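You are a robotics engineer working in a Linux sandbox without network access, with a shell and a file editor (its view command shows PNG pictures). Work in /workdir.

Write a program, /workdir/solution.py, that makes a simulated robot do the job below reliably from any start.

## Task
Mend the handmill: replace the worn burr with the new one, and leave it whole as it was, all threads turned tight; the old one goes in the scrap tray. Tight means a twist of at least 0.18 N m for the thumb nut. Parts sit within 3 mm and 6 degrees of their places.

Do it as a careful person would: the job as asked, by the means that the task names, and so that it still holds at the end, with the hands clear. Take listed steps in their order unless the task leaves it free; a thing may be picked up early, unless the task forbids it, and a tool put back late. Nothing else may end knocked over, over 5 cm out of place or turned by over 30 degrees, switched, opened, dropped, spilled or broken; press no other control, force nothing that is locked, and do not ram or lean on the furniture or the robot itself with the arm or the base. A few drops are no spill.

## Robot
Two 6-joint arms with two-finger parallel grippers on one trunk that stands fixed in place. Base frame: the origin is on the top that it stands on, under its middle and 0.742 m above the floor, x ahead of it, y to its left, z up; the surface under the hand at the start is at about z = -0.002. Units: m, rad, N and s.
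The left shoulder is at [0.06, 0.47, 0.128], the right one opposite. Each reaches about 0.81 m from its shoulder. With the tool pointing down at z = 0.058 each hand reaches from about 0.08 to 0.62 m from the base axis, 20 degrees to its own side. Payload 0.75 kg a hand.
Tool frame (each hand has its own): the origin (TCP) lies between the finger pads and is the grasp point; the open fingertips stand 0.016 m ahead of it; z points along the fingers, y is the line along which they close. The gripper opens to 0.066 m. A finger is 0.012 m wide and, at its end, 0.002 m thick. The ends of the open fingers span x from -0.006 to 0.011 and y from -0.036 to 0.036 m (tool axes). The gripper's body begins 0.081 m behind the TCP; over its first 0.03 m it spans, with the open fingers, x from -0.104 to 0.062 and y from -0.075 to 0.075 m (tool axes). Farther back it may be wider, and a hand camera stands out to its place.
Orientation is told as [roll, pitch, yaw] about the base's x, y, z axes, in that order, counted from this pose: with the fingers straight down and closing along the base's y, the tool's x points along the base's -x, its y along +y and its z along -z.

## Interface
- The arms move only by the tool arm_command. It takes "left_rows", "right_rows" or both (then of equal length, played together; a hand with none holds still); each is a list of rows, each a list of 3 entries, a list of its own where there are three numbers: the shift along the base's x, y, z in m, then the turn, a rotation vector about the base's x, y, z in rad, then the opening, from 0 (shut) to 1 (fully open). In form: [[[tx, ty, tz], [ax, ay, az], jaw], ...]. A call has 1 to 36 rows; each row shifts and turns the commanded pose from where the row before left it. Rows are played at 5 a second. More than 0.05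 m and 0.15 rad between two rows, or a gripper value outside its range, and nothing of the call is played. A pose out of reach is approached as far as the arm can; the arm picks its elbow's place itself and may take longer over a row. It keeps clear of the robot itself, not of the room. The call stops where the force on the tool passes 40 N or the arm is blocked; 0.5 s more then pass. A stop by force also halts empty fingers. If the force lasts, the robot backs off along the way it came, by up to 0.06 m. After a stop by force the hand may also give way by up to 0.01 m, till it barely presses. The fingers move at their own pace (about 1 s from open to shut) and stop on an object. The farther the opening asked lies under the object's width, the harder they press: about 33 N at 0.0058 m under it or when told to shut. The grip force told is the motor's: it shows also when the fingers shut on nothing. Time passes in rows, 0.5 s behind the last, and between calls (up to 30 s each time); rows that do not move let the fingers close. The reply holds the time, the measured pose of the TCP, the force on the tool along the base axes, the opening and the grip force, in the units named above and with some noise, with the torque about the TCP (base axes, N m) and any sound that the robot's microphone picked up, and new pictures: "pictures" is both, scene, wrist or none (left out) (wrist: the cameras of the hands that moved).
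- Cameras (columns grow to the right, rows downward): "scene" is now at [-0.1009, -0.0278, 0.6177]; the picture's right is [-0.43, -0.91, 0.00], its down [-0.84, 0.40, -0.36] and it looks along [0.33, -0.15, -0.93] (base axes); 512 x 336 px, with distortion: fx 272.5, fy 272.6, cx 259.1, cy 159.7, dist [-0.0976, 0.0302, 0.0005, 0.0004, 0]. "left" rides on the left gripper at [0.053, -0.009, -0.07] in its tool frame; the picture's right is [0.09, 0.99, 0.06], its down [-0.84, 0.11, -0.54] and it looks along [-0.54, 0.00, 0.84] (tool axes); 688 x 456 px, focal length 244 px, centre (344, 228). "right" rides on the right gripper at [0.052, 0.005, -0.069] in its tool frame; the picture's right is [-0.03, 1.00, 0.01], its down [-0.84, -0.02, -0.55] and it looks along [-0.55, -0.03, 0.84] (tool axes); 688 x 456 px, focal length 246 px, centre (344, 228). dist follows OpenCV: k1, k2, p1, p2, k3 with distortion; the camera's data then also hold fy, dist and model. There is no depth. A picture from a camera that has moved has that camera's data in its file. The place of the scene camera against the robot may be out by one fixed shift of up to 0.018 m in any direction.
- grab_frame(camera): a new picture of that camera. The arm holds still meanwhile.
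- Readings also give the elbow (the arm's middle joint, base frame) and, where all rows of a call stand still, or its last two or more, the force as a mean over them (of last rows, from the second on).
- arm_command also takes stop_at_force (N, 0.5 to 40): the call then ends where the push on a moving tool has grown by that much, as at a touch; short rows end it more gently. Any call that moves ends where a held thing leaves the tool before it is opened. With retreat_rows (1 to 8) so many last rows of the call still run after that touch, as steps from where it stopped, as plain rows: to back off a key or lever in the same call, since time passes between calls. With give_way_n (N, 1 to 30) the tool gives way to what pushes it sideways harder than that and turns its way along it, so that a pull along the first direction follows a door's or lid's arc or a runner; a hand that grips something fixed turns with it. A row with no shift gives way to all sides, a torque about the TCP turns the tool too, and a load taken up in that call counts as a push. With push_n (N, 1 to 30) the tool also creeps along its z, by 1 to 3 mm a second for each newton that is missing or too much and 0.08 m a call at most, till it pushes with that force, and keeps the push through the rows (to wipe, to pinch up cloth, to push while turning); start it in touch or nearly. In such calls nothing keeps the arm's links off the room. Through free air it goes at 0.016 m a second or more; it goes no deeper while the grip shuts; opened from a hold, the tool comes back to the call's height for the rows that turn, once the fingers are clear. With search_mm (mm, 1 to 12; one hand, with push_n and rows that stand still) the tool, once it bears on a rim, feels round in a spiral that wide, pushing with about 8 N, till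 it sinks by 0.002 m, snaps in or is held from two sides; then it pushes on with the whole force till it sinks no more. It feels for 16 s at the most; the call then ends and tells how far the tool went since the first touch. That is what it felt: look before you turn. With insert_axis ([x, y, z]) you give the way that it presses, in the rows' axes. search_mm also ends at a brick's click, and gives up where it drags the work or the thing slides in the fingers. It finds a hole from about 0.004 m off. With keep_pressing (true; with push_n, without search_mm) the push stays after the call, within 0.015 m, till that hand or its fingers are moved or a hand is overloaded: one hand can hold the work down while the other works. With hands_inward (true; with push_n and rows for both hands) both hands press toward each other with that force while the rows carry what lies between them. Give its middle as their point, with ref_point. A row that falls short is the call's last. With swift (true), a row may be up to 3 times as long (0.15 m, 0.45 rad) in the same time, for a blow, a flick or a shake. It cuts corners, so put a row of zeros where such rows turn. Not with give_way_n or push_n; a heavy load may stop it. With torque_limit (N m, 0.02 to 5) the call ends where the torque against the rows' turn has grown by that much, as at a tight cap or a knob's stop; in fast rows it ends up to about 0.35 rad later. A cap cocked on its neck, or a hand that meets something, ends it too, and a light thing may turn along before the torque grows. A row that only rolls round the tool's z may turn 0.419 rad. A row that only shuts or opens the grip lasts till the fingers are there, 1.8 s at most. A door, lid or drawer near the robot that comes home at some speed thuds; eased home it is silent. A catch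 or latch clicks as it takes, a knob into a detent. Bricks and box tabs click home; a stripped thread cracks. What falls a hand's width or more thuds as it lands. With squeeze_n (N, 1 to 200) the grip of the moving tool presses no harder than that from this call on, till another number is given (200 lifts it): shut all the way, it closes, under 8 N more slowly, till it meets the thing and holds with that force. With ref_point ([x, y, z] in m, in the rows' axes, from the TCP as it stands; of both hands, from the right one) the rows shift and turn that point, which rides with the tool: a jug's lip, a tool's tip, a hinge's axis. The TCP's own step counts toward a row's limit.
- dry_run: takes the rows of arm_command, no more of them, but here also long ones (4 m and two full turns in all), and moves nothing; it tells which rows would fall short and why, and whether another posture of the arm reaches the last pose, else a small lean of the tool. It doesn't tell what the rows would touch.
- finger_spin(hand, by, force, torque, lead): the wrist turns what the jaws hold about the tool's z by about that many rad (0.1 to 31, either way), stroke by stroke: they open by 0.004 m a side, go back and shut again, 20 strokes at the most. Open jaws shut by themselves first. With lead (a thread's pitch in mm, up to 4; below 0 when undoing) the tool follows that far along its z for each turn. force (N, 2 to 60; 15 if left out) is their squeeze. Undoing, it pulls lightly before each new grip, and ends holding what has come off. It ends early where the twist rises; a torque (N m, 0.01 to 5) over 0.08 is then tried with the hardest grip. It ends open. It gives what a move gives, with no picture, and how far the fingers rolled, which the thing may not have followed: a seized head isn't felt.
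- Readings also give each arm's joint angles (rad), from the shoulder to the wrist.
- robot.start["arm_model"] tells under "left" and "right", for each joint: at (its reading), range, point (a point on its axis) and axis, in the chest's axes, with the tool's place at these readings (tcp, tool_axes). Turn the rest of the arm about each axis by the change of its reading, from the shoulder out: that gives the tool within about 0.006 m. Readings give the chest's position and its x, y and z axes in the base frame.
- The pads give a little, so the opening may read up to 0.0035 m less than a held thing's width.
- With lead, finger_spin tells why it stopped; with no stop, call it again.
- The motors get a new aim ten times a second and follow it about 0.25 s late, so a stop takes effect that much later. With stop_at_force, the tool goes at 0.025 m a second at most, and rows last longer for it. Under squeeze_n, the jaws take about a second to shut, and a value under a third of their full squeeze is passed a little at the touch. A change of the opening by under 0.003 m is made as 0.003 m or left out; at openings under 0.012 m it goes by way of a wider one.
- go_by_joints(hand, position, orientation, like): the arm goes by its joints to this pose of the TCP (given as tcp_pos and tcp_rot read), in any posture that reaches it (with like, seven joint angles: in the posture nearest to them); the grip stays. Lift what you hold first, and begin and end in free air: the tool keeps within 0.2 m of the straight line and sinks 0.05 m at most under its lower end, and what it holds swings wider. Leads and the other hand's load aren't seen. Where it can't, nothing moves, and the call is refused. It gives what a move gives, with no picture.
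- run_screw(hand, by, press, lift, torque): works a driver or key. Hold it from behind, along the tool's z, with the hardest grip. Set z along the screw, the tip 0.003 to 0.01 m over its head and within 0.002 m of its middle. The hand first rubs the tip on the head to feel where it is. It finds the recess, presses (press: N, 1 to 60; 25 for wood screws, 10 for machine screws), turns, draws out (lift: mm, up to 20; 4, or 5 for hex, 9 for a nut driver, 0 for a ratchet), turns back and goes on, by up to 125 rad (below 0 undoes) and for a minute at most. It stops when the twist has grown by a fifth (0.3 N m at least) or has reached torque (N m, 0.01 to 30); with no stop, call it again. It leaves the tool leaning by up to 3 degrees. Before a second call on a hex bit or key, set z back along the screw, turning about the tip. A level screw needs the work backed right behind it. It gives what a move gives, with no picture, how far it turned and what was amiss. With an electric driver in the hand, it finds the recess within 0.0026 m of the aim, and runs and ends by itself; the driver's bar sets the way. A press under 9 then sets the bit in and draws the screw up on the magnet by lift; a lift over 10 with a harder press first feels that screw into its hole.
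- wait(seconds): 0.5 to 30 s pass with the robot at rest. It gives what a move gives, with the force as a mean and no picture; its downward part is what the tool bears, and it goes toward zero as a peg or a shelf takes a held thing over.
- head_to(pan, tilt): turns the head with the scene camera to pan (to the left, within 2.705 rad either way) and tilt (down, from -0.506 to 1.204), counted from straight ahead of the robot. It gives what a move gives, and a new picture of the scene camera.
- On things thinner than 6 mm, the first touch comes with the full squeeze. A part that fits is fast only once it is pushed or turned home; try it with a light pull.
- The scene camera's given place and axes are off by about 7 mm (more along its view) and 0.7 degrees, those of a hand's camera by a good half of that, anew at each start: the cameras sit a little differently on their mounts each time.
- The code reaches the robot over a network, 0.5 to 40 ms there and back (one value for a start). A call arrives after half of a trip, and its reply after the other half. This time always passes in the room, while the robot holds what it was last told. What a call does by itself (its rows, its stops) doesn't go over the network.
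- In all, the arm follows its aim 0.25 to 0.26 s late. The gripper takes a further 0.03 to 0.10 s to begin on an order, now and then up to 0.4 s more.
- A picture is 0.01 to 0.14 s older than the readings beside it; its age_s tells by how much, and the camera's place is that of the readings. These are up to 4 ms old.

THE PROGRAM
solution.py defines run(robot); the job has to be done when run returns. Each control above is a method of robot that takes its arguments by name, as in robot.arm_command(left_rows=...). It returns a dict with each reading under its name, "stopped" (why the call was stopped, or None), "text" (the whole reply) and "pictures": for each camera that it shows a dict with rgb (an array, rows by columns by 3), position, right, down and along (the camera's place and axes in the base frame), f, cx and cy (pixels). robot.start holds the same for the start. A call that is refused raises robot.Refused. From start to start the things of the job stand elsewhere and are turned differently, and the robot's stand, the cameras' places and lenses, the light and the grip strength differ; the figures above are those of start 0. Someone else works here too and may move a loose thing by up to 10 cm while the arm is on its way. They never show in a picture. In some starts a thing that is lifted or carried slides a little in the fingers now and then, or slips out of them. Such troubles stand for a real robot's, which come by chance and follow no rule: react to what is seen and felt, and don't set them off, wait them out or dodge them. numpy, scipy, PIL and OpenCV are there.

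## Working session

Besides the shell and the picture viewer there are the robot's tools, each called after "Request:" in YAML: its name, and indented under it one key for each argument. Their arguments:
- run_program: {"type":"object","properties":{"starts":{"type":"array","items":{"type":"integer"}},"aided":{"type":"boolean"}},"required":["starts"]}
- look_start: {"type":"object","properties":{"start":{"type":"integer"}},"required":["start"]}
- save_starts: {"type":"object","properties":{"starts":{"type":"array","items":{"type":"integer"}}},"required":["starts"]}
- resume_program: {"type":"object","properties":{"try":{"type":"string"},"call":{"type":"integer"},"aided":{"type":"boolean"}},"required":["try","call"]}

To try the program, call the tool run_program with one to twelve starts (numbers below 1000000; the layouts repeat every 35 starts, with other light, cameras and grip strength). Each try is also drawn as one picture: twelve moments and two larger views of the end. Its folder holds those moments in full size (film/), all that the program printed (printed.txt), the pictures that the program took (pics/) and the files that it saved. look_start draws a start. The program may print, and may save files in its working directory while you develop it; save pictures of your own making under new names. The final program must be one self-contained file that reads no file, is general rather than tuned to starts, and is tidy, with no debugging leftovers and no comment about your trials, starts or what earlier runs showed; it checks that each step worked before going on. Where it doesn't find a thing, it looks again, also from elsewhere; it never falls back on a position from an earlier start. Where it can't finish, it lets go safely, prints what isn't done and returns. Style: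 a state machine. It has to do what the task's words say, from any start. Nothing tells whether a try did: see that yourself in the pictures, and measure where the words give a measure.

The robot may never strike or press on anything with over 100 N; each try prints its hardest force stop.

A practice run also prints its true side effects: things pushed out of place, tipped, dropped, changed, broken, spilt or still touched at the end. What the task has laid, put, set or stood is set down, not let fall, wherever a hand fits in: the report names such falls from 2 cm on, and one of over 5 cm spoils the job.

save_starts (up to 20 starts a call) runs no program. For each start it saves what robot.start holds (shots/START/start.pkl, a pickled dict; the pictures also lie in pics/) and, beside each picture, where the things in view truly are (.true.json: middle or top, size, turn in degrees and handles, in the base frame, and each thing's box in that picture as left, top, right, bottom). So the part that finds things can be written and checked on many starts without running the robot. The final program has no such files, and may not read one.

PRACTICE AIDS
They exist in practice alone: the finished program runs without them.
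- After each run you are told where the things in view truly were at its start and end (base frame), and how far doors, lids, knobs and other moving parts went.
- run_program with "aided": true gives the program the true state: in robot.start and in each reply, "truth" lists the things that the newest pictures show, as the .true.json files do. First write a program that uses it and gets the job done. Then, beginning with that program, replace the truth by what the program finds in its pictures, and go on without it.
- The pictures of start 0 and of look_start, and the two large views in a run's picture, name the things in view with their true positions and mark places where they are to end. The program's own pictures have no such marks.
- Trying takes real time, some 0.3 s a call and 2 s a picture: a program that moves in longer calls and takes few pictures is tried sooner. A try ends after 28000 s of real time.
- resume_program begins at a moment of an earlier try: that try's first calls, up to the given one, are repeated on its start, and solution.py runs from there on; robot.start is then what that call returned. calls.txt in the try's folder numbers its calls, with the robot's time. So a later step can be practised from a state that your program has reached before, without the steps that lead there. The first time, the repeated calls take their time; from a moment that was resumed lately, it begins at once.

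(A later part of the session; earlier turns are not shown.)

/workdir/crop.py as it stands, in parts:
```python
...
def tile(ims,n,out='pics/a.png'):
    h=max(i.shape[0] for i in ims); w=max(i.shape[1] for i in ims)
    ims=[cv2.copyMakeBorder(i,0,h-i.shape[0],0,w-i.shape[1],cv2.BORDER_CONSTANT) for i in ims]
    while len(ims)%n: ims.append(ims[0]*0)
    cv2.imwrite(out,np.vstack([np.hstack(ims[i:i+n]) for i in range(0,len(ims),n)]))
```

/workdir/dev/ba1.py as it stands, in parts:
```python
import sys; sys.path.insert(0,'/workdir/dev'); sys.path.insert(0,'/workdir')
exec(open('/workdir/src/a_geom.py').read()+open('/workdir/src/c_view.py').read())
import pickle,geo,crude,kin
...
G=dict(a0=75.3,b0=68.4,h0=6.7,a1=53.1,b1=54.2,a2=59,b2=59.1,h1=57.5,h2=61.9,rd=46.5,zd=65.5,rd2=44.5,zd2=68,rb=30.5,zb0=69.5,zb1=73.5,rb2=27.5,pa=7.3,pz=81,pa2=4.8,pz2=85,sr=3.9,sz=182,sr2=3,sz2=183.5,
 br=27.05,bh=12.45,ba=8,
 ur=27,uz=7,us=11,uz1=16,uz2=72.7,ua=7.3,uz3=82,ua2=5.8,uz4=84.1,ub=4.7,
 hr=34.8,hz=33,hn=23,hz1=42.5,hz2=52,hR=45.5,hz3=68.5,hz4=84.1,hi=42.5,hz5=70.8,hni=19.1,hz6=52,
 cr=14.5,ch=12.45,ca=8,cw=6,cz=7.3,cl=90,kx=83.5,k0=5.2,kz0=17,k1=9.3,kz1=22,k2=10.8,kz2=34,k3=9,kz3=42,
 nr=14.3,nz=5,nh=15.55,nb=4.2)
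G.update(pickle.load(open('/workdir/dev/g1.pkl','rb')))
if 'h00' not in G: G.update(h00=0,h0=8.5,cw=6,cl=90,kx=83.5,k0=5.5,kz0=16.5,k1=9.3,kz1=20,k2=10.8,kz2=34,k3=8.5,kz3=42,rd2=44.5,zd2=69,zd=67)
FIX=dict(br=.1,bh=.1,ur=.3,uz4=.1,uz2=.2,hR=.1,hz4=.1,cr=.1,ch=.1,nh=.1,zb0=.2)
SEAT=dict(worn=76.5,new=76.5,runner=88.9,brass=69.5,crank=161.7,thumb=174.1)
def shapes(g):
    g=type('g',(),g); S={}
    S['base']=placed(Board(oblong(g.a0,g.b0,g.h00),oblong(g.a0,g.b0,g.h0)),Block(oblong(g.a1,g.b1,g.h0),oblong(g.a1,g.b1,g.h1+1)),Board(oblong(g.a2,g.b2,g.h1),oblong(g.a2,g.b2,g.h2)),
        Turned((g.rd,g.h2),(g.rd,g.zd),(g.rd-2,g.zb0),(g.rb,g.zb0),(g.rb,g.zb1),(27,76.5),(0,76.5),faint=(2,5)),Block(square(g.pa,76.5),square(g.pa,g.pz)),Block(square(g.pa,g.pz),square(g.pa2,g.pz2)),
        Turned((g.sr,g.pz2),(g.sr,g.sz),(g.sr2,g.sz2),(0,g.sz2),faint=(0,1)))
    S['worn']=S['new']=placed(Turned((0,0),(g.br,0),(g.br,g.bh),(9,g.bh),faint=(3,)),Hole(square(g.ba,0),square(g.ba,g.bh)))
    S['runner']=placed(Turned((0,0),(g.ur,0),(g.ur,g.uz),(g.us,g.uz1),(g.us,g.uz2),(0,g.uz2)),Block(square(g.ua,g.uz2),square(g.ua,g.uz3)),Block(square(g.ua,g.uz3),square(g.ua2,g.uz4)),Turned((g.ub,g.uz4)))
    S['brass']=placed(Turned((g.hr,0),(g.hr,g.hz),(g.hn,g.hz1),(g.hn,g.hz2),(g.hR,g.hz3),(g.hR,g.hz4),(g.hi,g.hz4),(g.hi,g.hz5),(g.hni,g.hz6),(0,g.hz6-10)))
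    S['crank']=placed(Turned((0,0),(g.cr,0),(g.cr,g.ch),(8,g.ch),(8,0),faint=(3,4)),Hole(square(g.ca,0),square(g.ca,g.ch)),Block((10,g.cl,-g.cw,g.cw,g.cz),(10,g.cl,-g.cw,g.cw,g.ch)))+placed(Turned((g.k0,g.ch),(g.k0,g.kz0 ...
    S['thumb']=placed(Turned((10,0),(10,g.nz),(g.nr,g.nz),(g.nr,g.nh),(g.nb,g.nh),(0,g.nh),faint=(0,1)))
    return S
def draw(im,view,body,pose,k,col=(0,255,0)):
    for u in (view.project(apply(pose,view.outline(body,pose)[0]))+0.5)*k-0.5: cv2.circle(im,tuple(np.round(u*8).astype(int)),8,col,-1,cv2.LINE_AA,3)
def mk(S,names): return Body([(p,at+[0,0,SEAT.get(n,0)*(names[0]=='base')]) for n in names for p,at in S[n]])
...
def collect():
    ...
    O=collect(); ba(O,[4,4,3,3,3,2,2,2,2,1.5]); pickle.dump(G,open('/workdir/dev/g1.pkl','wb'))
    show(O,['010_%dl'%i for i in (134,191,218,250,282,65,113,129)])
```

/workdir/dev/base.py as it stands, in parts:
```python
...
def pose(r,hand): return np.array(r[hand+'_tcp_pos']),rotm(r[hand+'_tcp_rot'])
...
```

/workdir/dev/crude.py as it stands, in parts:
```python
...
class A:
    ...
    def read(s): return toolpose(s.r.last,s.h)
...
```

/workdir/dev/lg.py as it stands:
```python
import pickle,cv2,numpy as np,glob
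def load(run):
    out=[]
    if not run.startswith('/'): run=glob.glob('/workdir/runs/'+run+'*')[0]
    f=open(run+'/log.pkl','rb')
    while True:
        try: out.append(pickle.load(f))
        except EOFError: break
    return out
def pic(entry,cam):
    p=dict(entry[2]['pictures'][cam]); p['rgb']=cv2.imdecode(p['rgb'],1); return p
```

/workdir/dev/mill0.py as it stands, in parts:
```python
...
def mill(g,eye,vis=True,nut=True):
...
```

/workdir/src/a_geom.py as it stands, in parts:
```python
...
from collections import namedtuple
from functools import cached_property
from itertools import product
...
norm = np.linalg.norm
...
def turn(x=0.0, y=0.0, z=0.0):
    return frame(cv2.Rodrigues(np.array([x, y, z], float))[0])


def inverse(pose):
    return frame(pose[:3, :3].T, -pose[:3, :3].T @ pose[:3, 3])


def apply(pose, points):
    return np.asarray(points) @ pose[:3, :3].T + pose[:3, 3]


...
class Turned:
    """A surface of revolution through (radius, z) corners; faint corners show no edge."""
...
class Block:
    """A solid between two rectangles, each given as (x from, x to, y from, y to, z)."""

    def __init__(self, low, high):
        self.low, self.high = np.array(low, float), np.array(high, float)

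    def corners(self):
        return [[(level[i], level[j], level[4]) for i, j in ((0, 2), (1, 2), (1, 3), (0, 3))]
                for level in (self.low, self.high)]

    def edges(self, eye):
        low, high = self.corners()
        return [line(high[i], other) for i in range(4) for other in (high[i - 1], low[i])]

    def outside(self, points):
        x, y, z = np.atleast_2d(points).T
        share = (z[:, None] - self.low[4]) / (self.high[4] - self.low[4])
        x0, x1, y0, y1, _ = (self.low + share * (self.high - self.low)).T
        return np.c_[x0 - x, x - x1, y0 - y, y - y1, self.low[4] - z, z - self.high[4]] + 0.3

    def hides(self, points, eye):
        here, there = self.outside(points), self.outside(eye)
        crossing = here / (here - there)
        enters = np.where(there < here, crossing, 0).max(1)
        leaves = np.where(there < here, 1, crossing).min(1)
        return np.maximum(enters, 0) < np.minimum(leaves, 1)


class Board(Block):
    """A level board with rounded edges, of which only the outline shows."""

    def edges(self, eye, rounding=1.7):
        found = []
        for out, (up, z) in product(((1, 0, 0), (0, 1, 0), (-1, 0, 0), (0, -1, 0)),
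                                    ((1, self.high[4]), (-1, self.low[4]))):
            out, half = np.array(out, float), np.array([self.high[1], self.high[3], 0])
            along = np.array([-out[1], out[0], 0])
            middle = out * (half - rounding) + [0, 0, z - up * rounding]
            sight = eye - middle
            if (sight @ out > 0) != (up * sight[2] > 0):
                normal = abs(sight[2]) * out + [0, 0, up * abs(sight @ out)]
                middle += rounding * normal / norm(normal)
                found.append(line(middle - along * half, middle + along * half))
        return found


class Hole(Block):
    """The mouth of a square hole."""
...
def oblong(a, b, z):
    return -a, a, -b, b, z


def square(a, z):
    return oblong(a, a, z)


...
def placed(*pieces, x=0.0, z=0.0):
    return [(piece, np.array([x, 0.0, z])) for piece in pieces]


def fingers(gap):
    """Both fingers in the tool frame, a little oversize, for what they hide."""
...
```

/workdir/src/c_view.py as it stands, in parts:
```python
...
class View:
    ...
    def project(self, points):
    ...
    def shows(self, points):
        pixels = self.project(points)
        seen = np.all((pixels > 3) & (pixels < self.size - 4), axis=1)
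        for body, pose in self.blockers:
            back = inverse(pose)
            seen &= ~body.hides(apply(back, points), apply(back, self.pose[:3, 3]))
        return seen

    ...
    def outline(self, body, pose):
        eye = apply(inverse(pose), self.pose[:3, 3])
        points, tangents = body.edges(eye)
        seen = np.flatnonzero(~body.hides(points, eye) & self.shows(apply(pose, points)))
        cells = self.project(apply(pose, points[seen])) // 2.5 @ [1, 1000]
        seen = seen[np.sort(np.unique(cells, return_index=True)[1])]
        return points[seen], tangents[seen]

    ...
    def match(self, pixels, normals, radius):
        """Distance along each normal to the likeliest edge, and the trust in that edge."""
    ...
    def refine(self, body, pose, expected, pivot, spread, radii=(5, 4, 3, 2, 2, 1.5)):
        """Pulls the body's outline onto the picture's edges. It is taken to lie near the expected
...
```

View /workdir/pics/a.png

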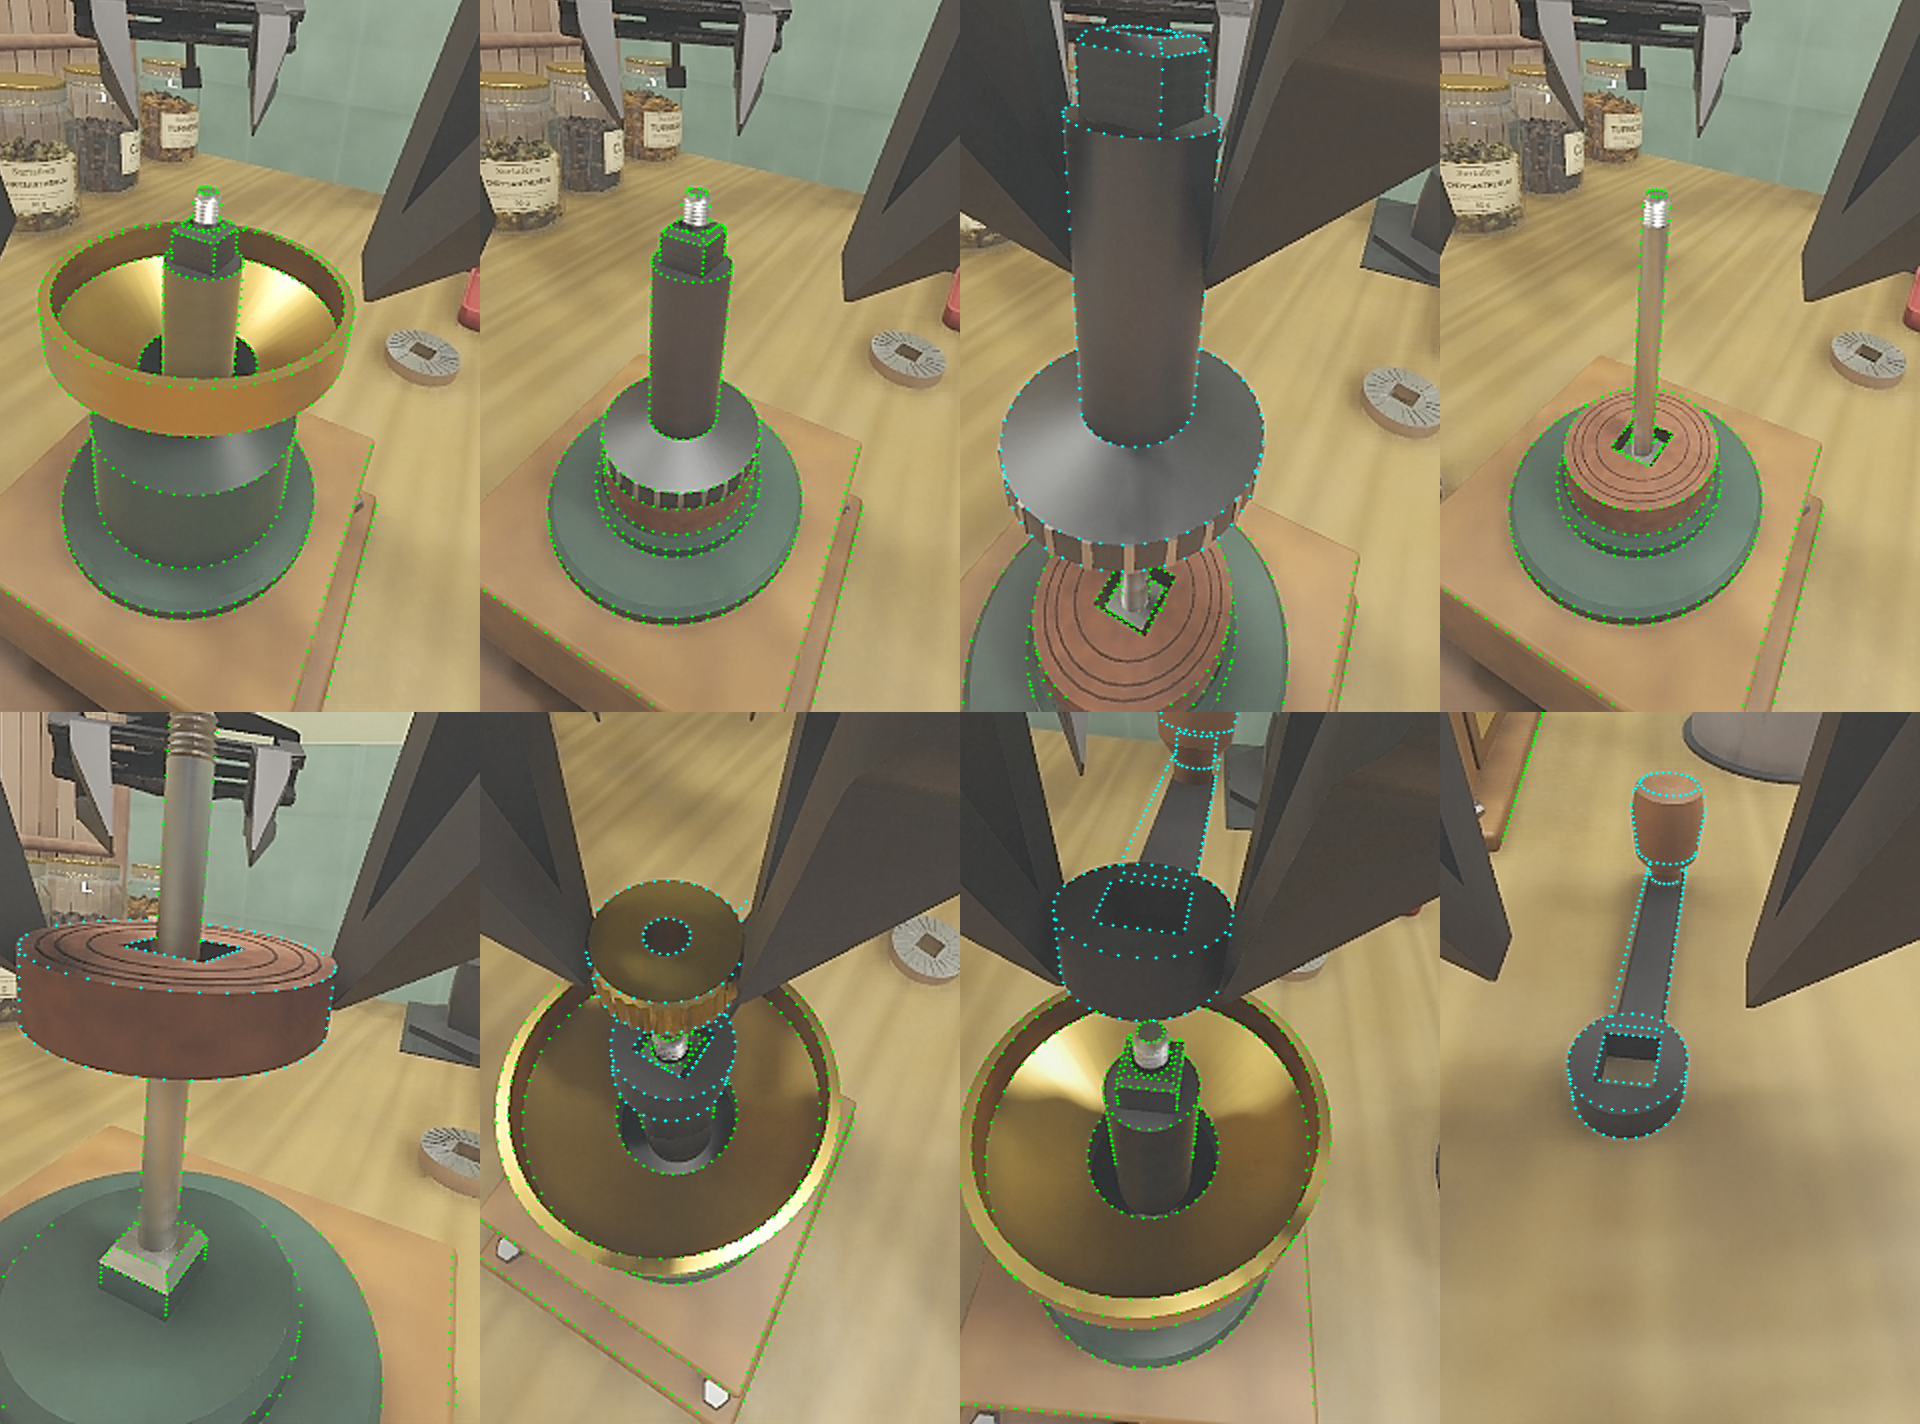

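```bash
cd /workdir && cat > dev/ba2.py <<'EOF'
from ba1 import *
import os
G.update(h00=0,h0=8.3,cw=6.2,cl=88,kx=82.9,k0=5.2,kz0=17,k1=9.3,kz1=21.5,k2=11.4,kz2=34,k3=9,kz3=42.5,ca=7.5,h1=58,h2=62.5)
O=collect(); S=shapes(G)
for h in 'lr':
  for name,vals in (('f',(-6,-3,0,3,6)),('k1',(-.02,-.01,.01,.02)),('cx',(-4,4)),('cy',(-4,4))):
    out=[]
    for d in vals:
        e=[]
        for o in [o for o in O if o['tag'][-1]==h and o['it'][0][0]=='base'][::(3 if h=='l' else 1)]:
            v=o['v']; p0=v.picture; v.blockers=[o['fing']]+[(mk(S,x[0]),x[1]) for x in o['items'] if x is not o['it']]; B=mk(S,o['it'][0]); P=o['it'][1]
            v.picture={**p0,**({'dist':[d,0,0,0,0]} if name=='k1' else {name:p0[name]+d})}
            if name in('cx','cy'): P=v.pose@turn(d/p0['f']*(name=='cy'),-d/p0['f']*(name=='cx'))@inverse(v.pose)@P
            f=v.refine(B,P,P,P,[.05]*3+[.01]*3,(5,4,3,2,2))
            if f.pose is not None:
                p,t=v.outline(B,f.pose); uv=v.project(apply(f.pose,p)); n=(v.project(apply(f.pose,p+1e-5*t))-uv)@[[0,1],[-1,0]]; n/=norm(n,axis=1,keepdims=True); dd,w=v.match(uv,n,2); e.append(np.mean(w*np.exp(-(dd/.6)**2)))
            v.picture=p0
        out.append((d,round(float(np.mean(e)),4)))
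    print(h,name,out,flush=True)
ims=[]; k=4
C=[o for o in O if o['it'][0]==['crank']]
def side(o): e=apply(inverse(o['it'][1]),o['v'].pose[:3,3])-[.05,0,0]; return abs(e[1])/norm(e)**2*len(o['v'].outline(mk(S,['crank']),o['it'][1])[0])
for o in sorted(C,key=side)[::-1][:6]:
    v=o['v']; im=cv2.resize((255*(v.rgb[:,:,::-1]/255)**.75).astype(np.uint8),None,fx=k,fy=k,interpolation=cv2.INTER_CUBIC); v.blockers=[o['fing']]; draw(im,v,mk(S,['crank']),o['it'][1],k)
    c=v.project(apply(o['it'][1],[.045,0,.02]))*k; ims.append(cv2.rotate(cv2.getRectSubPix(im,(600,500),tuple(c)),cv2.ROTATE_180)); print(o['tag'])
tile(ims,3,'/workdir/pics/a.png')
EOF
export OMP_NUM_THREADS=1 OPENBLAS_NUM_THREADS=1; cd dev; time python3 ba2.py
```

```text
left 0.9048459374261975 [ 0.0512 -0.0124 -0.0618]
right 0.8888720306111246 [ 0.0521  0.0101 -0.0667]
left 0.9048459374261975 [ 0.0512 -0.0124 -0.0618]
right 0.8888720306111246 [ 0.0521  0.0101 -0.0667]
l f [(-6, 0.519), (-3, 0.5419), (0, 0.5545), (3, 0.5559), (6, 0.5378)]
l k1 [(-0.02, 0.5373), (-0.01, 0.5529), (0.01, 0.5492), (0.02, 0.5257)]
l cx [(-4, 0.5369), (4, 0.5343)]
l cy [(-4, 0.5382), (4, 0.5213)]
r f [(-6, 0.3054), (-3, 0.3219), (0, 0.3255), (3, 0.326), (6, 0.3061)]
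r k1 [(-0.02, 0.3184), (-0.01, 0.3239), (0.01, 0.325), (0.02, 0.3221)]
r cx [(-4, 0.3244), (4, 0.3157)]
r cy [(-4, 0.3217), (4, 0.3225)]
004_50r
004_47r
004_49r
004_46r
004_48r
010_63r
real	1m10.506s
user	1m8.155s
sys	0m2.339s
```

View /workdir/pics/a.png

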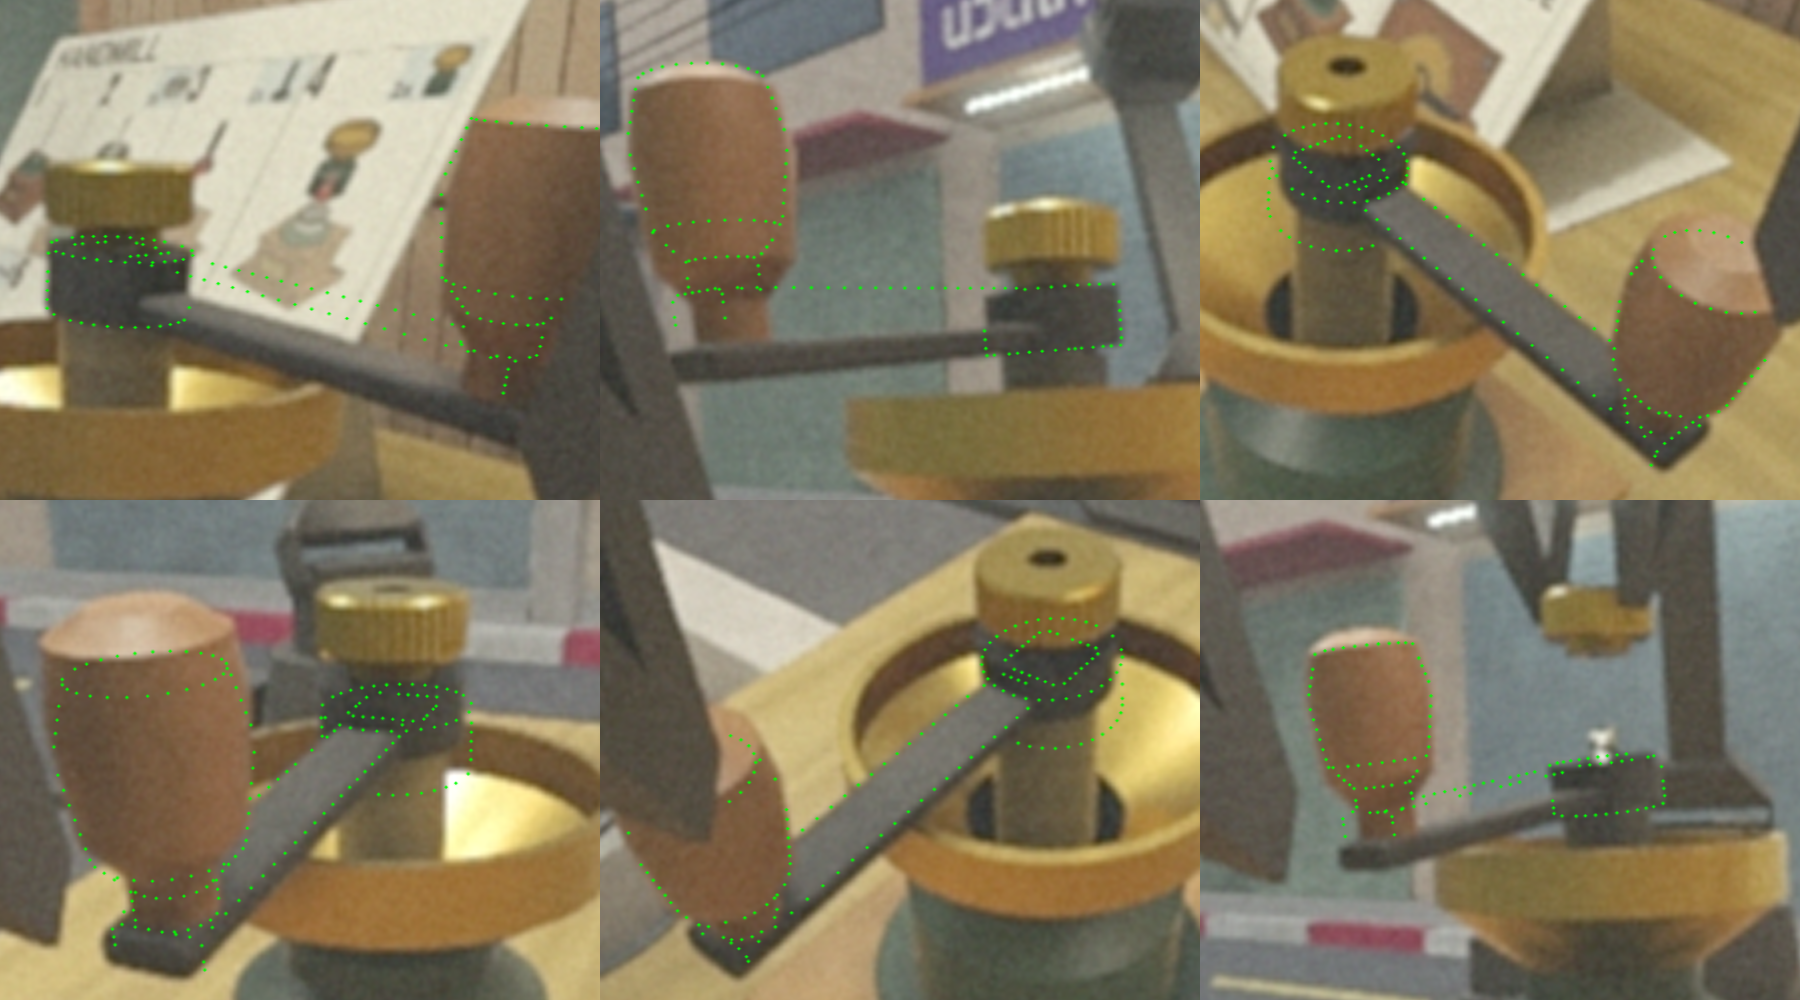

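```bash
cd /workdir && python3 - <<'EOF'
import pickle
G=pickle.load(open('dev/g1.pkl','rb'))
G.update(h00=0,h0=8.3,cw=6.2,cz=5.2,cl=41,kx=82.9,k0=5.2,kz0=13,k1=9.3,kz1=17.5,k2=11.4,kz2=33,k3=9.3,kz3=41.5,ca=7.5,h1=58,h2=62.5,a0=75.6,b0=68.5,a1=53.9,b1=53.9,a2=59,b2=59,rd=46.6,zd=66.5,sr=3.9)
pickle.dump(G,open('dev/g1.pkl','wb'))
s=open('dev/ba1.py').read()
s=s.replace(",Block((10,g.cl,-g.cw,g.cw,g.cz),(10,g.cl,-g.cw,g.cw,g.ch)))",")+placed(Board(oblong(g.cl,g.cw,0),oblong(g.cl,g.cw,g.cz)),x=48)").replace("Turned((g.k0,g.ch)","Turned((g.k0,g.cz)").replace("faint=(3,)),x=g.kx","faint=(1,3)),x=g.kx")
s=s.replace("FIX=dict(","FIX=dict(h00=.01,kx=.3,k2=.3,")
s=s.replace("(134,191,218,250,282,65,113,129)])","(84,86,88,90,193,252,113,129)],box=(175,100,495,456),cols=3)")
open('dev/ba1.py','w').write(s)
EOF
export OMP_NUM_THREADS=1 OPENBLAS_NUM_THREADS=1; time python3 dev/ba1.py | tail -2
```

```text
1.5 {'base': (100, 0.83), 'crank': (62, 0.71), 'thumb': (53, 0.7), 'new': (3, 0.81), 'brass': (7, 0.92), 'runner': (9, 0.74), 'worn': (3, 0.71)}
{'a0': 74.8, 'b0': 67.9, 'h0': 11.7, 'a1': 53.0, 'b1': 53.9, 'a2': 58.1, 'b2': 58.0, 'h1': 59.2, 'h2': 63.6, 'rd': 46.4, 'zd': 67.3, 'rd2': 44.5, 'zd2': 69.0, 'rb': 30.0, 'zb0': 69.5, 'zb1': 73.3, 'rb2': 26.7, 'pa': 7.4, 'pz': 81.5, 'pa2': 6.1, 'pz2': 85.0, 'sr': 3.8, 'sz': 182.0, 'sr2': 2.8, 'sz2': 182.9, 'br': 27.1, 'bh': 12.4, 'ba': 8.1, 'ur': 27.2, 'uz': 8.1, 'us': 11.7, 'uz1': 13.1, 'uz2': 72.5, 'ua': 6.8, 'uz3': 82.2, 'ua2': 5.4, 'uz4': 84.1, 'ub': 4.6, 'hr': 34.8, 'hz': 34.6, 'hn': 22.7, 'hz1': 44.2, 'hz2': 52.9, 'hR': 45.4, 'hz3': 69.6, 'hz4': 84.2, 'hi': 42.5, 'hz5': 71.8, 'hni': 19.2, 'hz6': 54.1, 'cr': 14.5, 'ch': 12.5, 'ca': 7.1, 'cw': 6.8, 'cz': 4.3, 'cl': 43.5, 'kx': 82.9, 'k0': 5.7, 'kz0': 10.7, 'k1': 10.6, 'kz1': 16.4, 'k2':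 11.7, 'kz2': 31.8, 'k3': 10.8, 'kz3': 40.6, 'nr': 14.4, 'nz': 5.3, 'nh': 15.5, 'nb': 4.3, 'h00': 0.0}
real	3m7.128s
user	3m4.396s
sys	0m2.341s
```

View /workdir/pics/a.png

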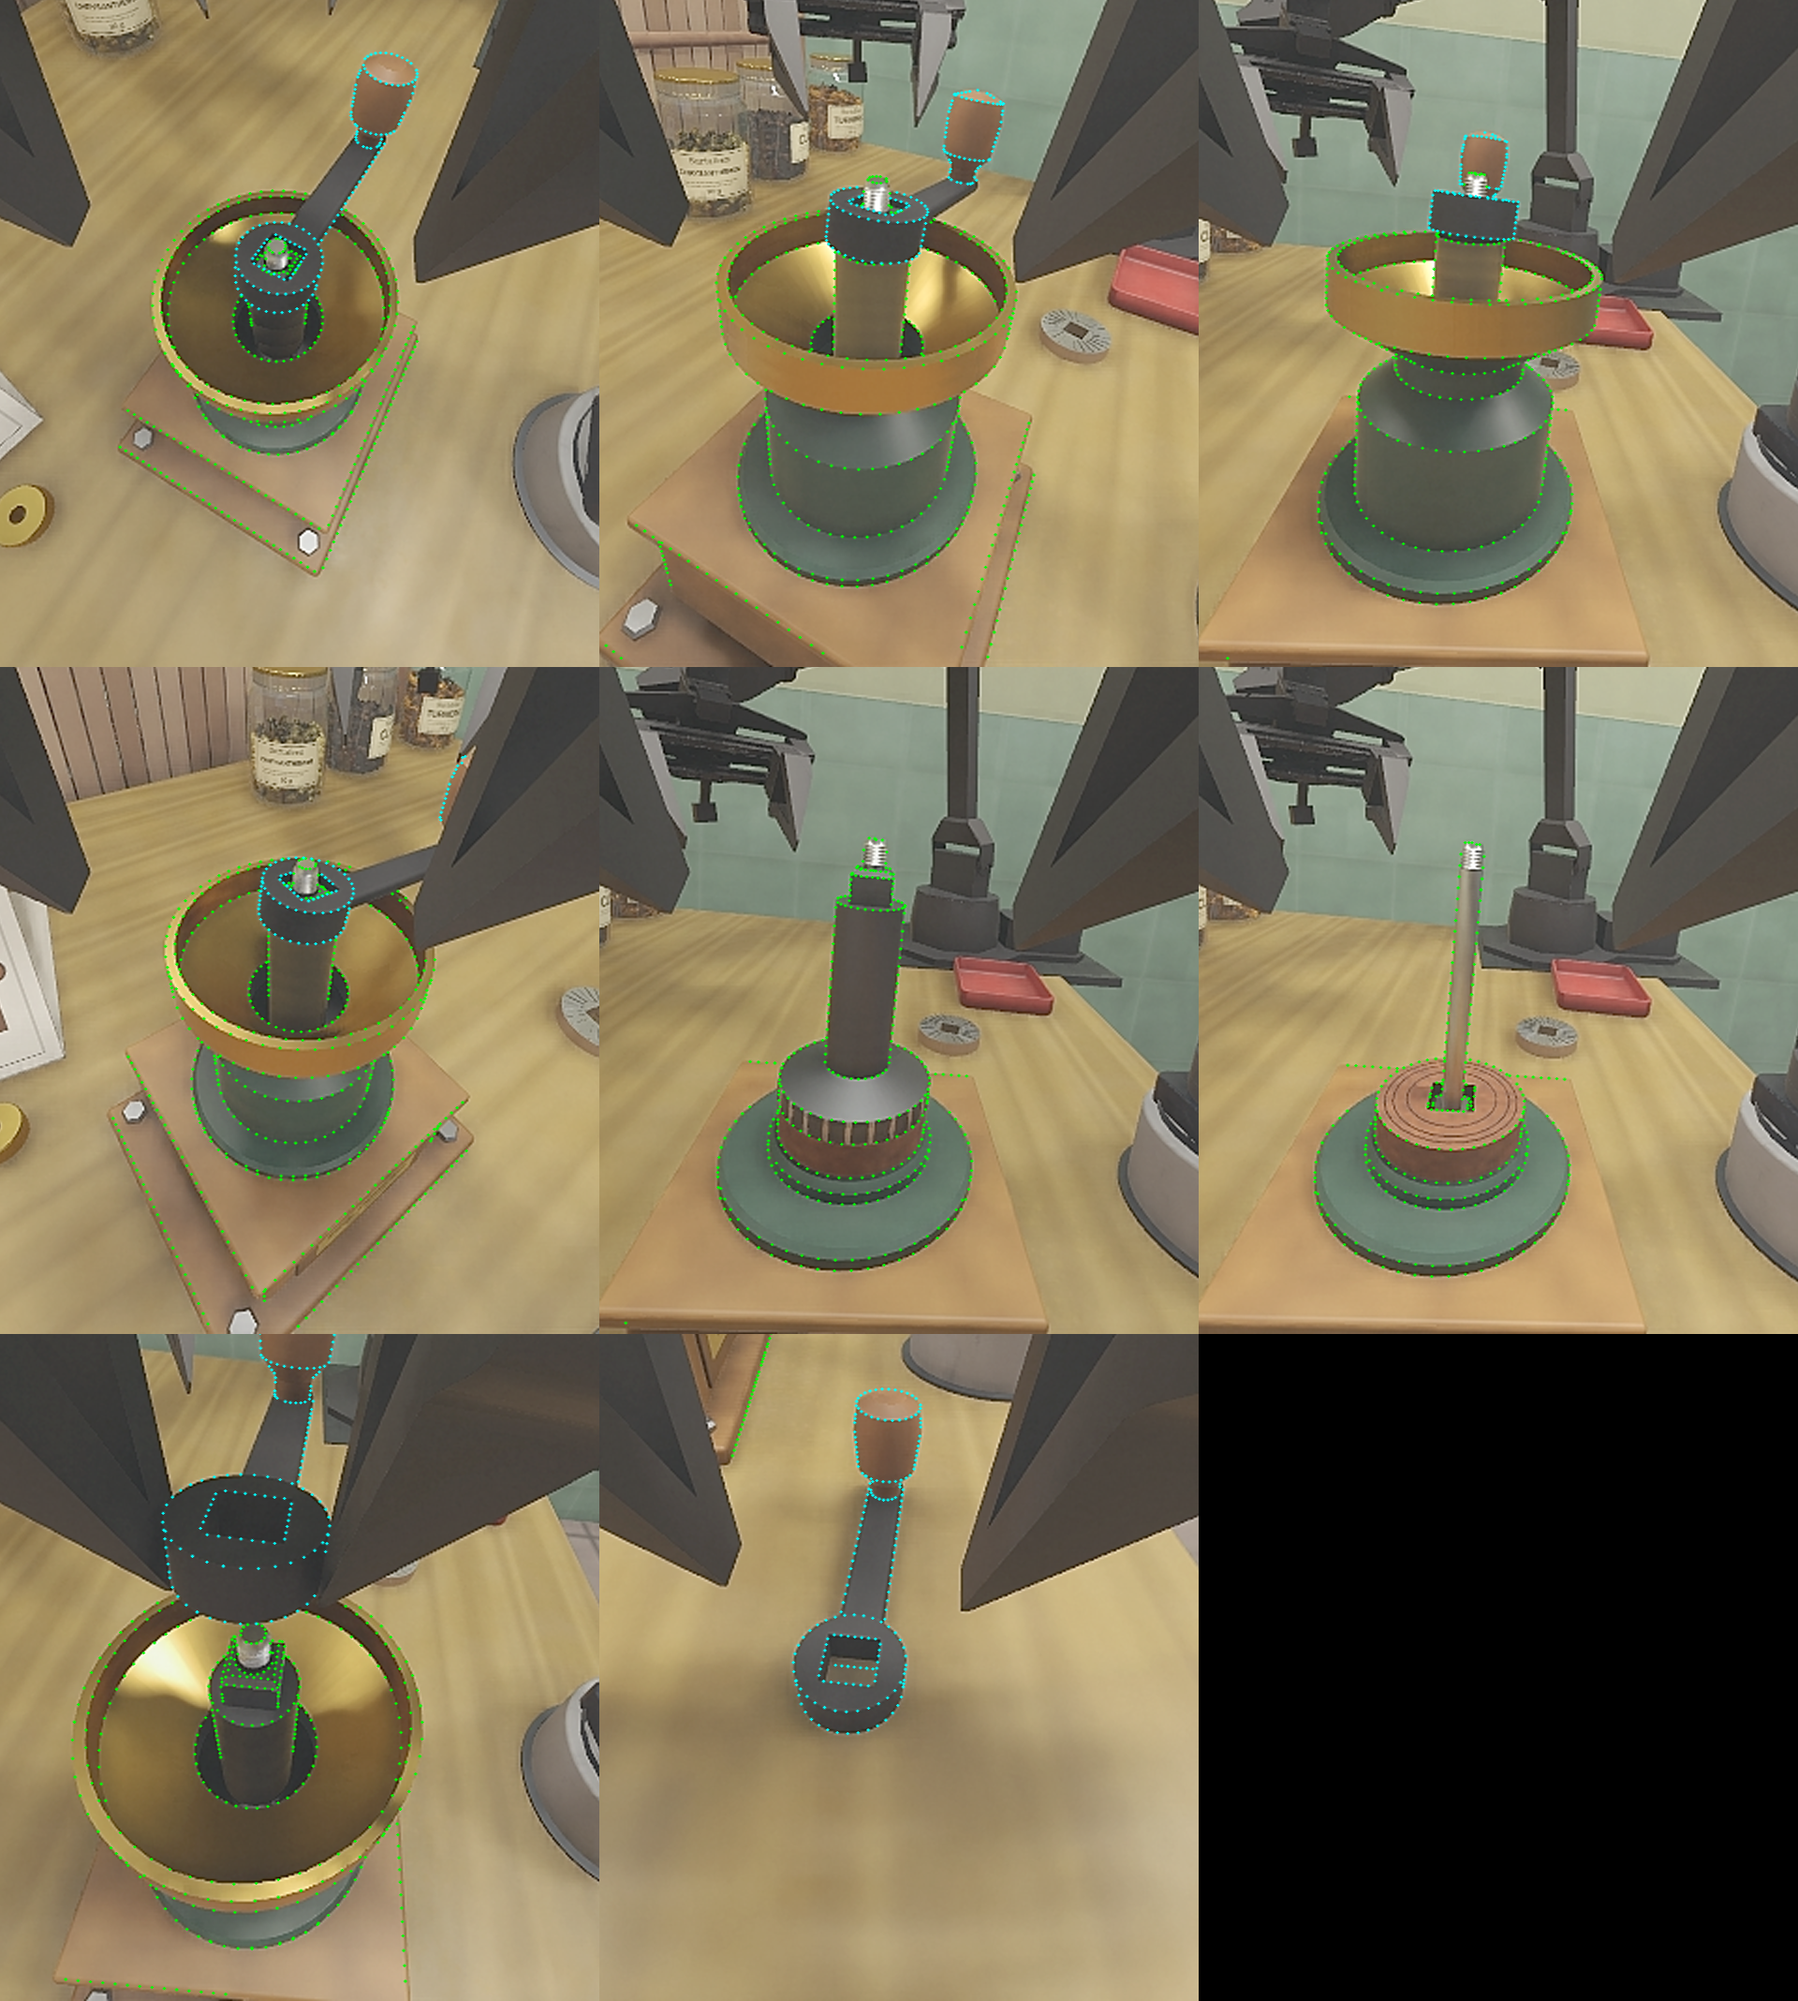

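```bash
cd /workdir && python3 - <<'EOF'
import pickle
s=open('src/a_geom.py').read()
s=s.replace("z - self.high[4]] + 0.3","z - self.high[4]] + self.SKIN").replace('''y from, y to, z)."""
''','''y from, y to, z)."""

    SKIN = 0.2
''').replace('''only the outline shows."""
''','''only the outline shows."""

    SKIN = 0.8
''')
open('src/a_geom.py','w').write(s)
G=pickle.load(open('dev/g1.pkl','rb'))
G.update(h0=8.3,cl=41,ca=7.4)
pickle.dump(G,open('dev/g1.pkl','wb'))
s=open('dev/ba1.py').read()
s=s.replace("x=48","x=50.5").replace("h00=.01","h00=.3")
open('dev/ba1.py','w').write(s)
EOF
export OMP_NUM_THREADS=1 OPENBLAS_NUM_THREADS=1; time python3 dev/ba1.py | tail -2
```

```text
1.5 {'base': (104, 0.81), 'crank': (62, 0.74), 'thumb': (53, 0.7), 'new': (3, 0.81), 'brass': (7, 0.92), 'runner': (9, 0.74), 'worn': (3, 0.72)}
{'a0': 75.1, 'b0': 68.2, 'h0': 8.3, 'a1': 53.1, 'b1': 54.0, 'a2': 58.8, 'b2': 58.7, 'h1': 61.2, 'h2': 63.6, 'rd': 46.5, 'zd': 67.2, 'rd2': 44.5, 'zd2': 69.0, 'rb': 30.1, 'zb0': 69.5, 'zb1': 73.3, 'rb2': 26.7, 'pa': 7.3, 'pz': 81.3, 'pa2': 6.1, 'pz2': 85.0, 'sr': 3.8, 'sz': 182.0, 'sr2': 2.8, 'sz2': 182.9, 'br': 27.1, 'bh': 12.4, 'ba': 8.1, 'ur': 27.2, 'uz': 8.0, 'us': 11.7, 'uz1': 13.0, 'uz2': 72.5, 'ua': 6.8, 'uz3': 82.2, 'ua2': 5.4, 'uz4': 84.1, 'ub': 4.6, 'hr': 34.9, 'hz': 34.6, 'hn': 22.8, 'hz1': 44.3, 'hz2': 52.9, 'hR': 45.4, 'hz3': 69.7, 'hz4': 84.2, 'hi': 42.4, 'hz5': 71.8, 'hni': 19.2, 'hz6': 54.1, 'cr': 14.5, 'ch': 12.5, 'ca': 7.1, 'cw': 6.7, 'cz': 4.7, 'cl': 41.0, 'kx': 82.9, 'k0': 5.7, 'kz0': 11.2, 'k1': 10.5, 'kz1': 16.8, 'k2': 11.9, 'kz2': 32.2, 'k3': 10.8, 'kz3': 41.1, 'nr': 14.4, 'nz': 5.4, 'nh': 15.5, 'nb': 4.3, 'h00': 0.0}
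real	3m18.400s
user	3m15.639s
sys	0m2.230s
```

```bash
cd /workdir
cat > src/b_parts.py <<'EOF'
# ---------------------------------------------------------------------------- the mill

SPINDLE_TOP = 183.0
MILL_BASE = placed(
    Board(oblong(75.1, 68.2, 0), oblong(75.1, 68.2, 8.3)),
    Block(square(53.6, 8.3), square(53.6, 62.0)),
    Board(square(58.8, 61.2), square(58.8, 63.6)),
    Turned((46.5, 63.6), (46.5, 67.2), (44.5, 69.5), (30.1, 69.5), (30.1, 73.3), (27, 76.5), (0, 76.5),
           faint=(2, 5)),
    Block(square(7.3, 76.5), square(7.3, 81.3)),
    Block(square(7.3, 81.3), square(6.1, 85.0)),
    Turned((3.8, 85.0), (3.8, 182.0), (2.8, SPINDLE_TOP), (0, SPINDLE_TOP), faint=(0, 1)))
BURR = placed(
    Turned((0, 0), (27.1, 0), (27.1, 12.4), (9, 12.4), faint=(3,)),
    Hole(square(8.1, 0), square(8.1, 12.4)))
RUNNER = placed(
    Turned((0, 0), (27.2, 0), (27.2, 8.0), (11.7, 13.0), (11.7, 72.5), (0, 72.5)),
    Block(square(6.8, 72.5), square(6.8, 82.2)),
    Block(square(6.8, 82.2), square(5.4, 84.1)),
    Turned((4.6, 84.1)))
HOPPER = placed(
    Turned((34.9, 0), (34.9, 34.6), (22.8, 44.3), (22.8, 52.9), (45.4, 69.7), (45.4, 84.2),
           (42.4, 84.2), (42.4, 71.8), (19.2, 54.1), (0, 44.0)))
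CRANK = (placed(Turned((0, 0), (14.5, 0), (14.5, 12.5), (8, 12.5), (8, 0), faint=(3, 4)),
                Hole(square(7.1, 0), square(7.1, 12.5)))
         + placed(Board(oblong(41, 6.7, 0), oblong(41, 6.7, 4.7)), x=50.5)
         + placed(Turned((5.7, 4.7), (5.7, 11.2), (10.5, 16.8), (11.9, 32.2), (10.8, 41.1), (0, 44.5),
                         faint=(1, 3)), x=82.9))
NUT = placed(Turned((10, 0), (10, 5.4), (14.4, 5.4), (14.4, 15.5), (4.3, 15.5), (0, 15.5), faint=(0, 1)))

ON_MILL, IN_HAND, ON_TABLE = "on the mill", "in a hand", "on the table"


@dataclass(eq=False)
class Part:
    """A loose part of the mill. Lengths are in the mm of its pieces."""
    name: str
    pieces: list
    side: str                 # the hand that works on it
    seat: float               # height of its foot on the mill
    gates: tuple              # heights of its foot where it has to slip over something
    radius: float
    height: float
    ways: int                 # how many ways round it fits
    tips: tuple               # where the middle of the fingertips goes to grip it
    tilt: float               # how far the fingers then point forward, rad
    width: float              # what lies between the pads
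    middle: float = 0.0       # along its x, from its axis to the middle of its footprint
    place: str = ON_MILL
    pose: np.ndarray = None   # in the room, or in the tool's frame while it is in a hand

    @property
    def round(self):
        return self.ways > 4


def make_parts():
    burr = dict(pieces=BURR, side="right", seat=76.5, gates=(SPINDLE_TOP, 85), radius=27, height=12.4,
                ways=4, tips=(3.5, 0, 5.8), tilt=0.68, width=54.2)
    return (Part("thumb nut", NUT, "left", seat=174.1, gates=(SPINDLE_TOP,), radius=15, height=15.5,
                 ways=12, tips=(-1.5, 0, 2.5), tilt=0.0, width=28.8),
            Part("crank", CRANK, "left", seat=161.7, gates=(SPINDLE_TOP, 173), radius=55, height=44.5,
                 ways=1, tips=(27, 0, -1), tilt=0.2, width=13.4, middle=40),
            Part("hopper", HOPPER, "left", seat=69.5, gates=(SPINDLE_TOP, 100), radius=46, height=84.2,
                 ways=12, tips=(0, 44, 74), tilt=0.35, width=3.0),
            Part("runner", RUNNER, "left", seat=88.9, gates=(SPINDLE_TOP,), radius=27, height=84.1,
                 ways=4, tips=(4, 0, 44), tilt=0.5, width=23.0),
            Part("worn burr", **burr),
            Part("new burr", place=ON_TABLE, **burr))


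class Trouble(Exception):
    """A step did not work out."""


class Slipped(Trouble):
    """The part is no longer in the fingers."""


EOF
sed -i 's/^from functools import cached_property/from dataclasses import dataclass\nfrom functools import cached_property/' src/a_geom.py
python3 -c "
import pickle,numpy as np
d=pickle.load(open('shots/0/start.pkl','rb')); m=d['arm_model']['left']
for k in m: print(k,m[k])
print({k:v for k,v in d['pictures']['scene'].items() if k!='rgb'})
"; grep -h -o "out of reach[^']*" runs/*/printed.txt | sort | uniq -c | head; grep -h -o "\['[^]]*\]" runs/*/printed.txt | sed 's/[0-9.]\+/N/g' | sort | uniq -c | sort -rn | head -20
```

```text
at [0.00244, -0.29793, 0.0, 1.45735, -0.00175, 1.99858, 0.00105]
range [[-3.05433, 3.05433], [-1.81514, 1.22173], [0.0, 0.0], [0.03491, 3.10669], [-3.05433, 3.05433], [-1.8326, 2.19911], [-3.05433, 3.05433]]
point [[0.06, 0.47, -0.048], [0.06, 0.47, 0.0], [0.06, 0.47, 0.0], [0.0289, 0.4701, 0.3043], [0.2122, 0.4696, 0.3843], [0.3039, 0.4694, 0.4242], [0.3021, 0.4696, 0.3195]]
axis [[0.0, 0.0, -1.0], [0.0025, 1.0, 0.0], [0.0, 0.0, 0.0], [0.0025, 1.0, 0.0], [-0.9166, 0.0023, -0.3998], [0.0018, 1.0, 0.0017], [0.0165, -0.0017, 0.9999]]
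slides [False, False, False, False, False, False, False]
tcp [0.3006, 0.4697, 0.2245]
tool_axes [[-0.9999, -0.0001, 0.0157], [-0.0001, 1.0, 0.0017], [-0.0157, 0.0017, -0.9999]]
{'position': array([-0.1009, -0.0278,  0.6177]), 'right': array([-0.4254, -0.905 ,  0.    ]), 'down': array([-0.8435,  0.3965, -0.3624]), 'along': array([ 0.3279, -0.1541, -0.932 ]), 'f': 272.5, 'cx': 259.1, 'cy': 159.7, 'fy': 272.6, 'dist': array([-0.0976,  0.0302,  0.0005,  0.0004,  0.    ]), 'model': 'radial', 'age_s': 0.015}
      4 out of reach, approached as far as the arm can: row 1 (row 1: the arm can
      1 out of reach, approached as far as the arm can: row 1 (row 1: the arm is stretched; short by 0.02 m and 0.105 rad)
      1 out of reach, approached as far as the arm can: row 15 (row 15: the arm is stretched; short by 0.008 m and 0.017 rad)
      1 out of reach, approached as far as the arm can: row 2 (row 2: joint 6 at its end (1 is at the shoulder); short by 0.001 m and 0.244 rad)
      1 out of reach, approached as far as the arm can: row 2 (row 2: joint 6 at its end (1 is at the shoulder); short by 0.009 m and 0.105 rad)
      1 out of reach, approached as far as the arm can: row 3 (row 3: joint 5 at its end (1 is at the shoulder); short by 0.009 m and 0.035 rad)
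      1 out of reach, approached as far as the arm can: row 4 (row 4: the arm is stretched; short by 0.003 m and 0.052 rad)
      1 out of reach, approached as far as the arm can: row 6 (row 6: the arm is stretched; short by 0.008 m and 0.052 rad)
      1 out of reach, approached as far as the arm can: row 6 (row 6: the arm is stretched; short by 0.023 m and 0.052 rad)
      1 out of reach, approached as far as the arm can: row 7 (row 7: the arm is stretched; short by 0.008 m and 0.122 rad)
     44 ['stops so far: N, the hardest at N N']
     23 ['stops so far: N, the hardest at N N', 'stopped in row N (left hand): the force on the tool passed its limit at N N (the readings are from after the stop); the commanded pose is now the measured one']
      4 ['fingers rolled: -N', 'strokes: N']
      3 ['left hand out of reach, approached as far as the arm can: row N (row N: the arm is stretched; short by N m and N rad)', 'stops so far: N, the hardest at N N']
      2 ['stopped in row N (left hand): the held thing left the tool; the commanded pose is now the measured one']
      2 ['left hand out of reach, approached as far as the arm can: row N (row N: joint N at its end (N is at the shoulder); short by N m and N rad)', 'stops so far: N, the hardest at N N']
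      1 ['stops so far: N, the hardest at N N', 'stopped in row N (left hand): the held thing left the tool; the commanded pose is now the measured one']
      1 ['stopped: the force on the tool changed by as much as was asked; the commanded pose is now the measured one', 'fingers rolled: -N', 'strokes: N']
      1 ['stopped', 'text', 'taken', 'truth', 'pictures']
      1 ['left hand out of reach, approached as far as the arm can: row N (row N: the arm is stretched; short by N m and N rad)']
      1 ['left hand out of reach, approached as far as the arm can: row N (row N: joint N at its end (N is at the shoulder); short by N m and N rad)']
```

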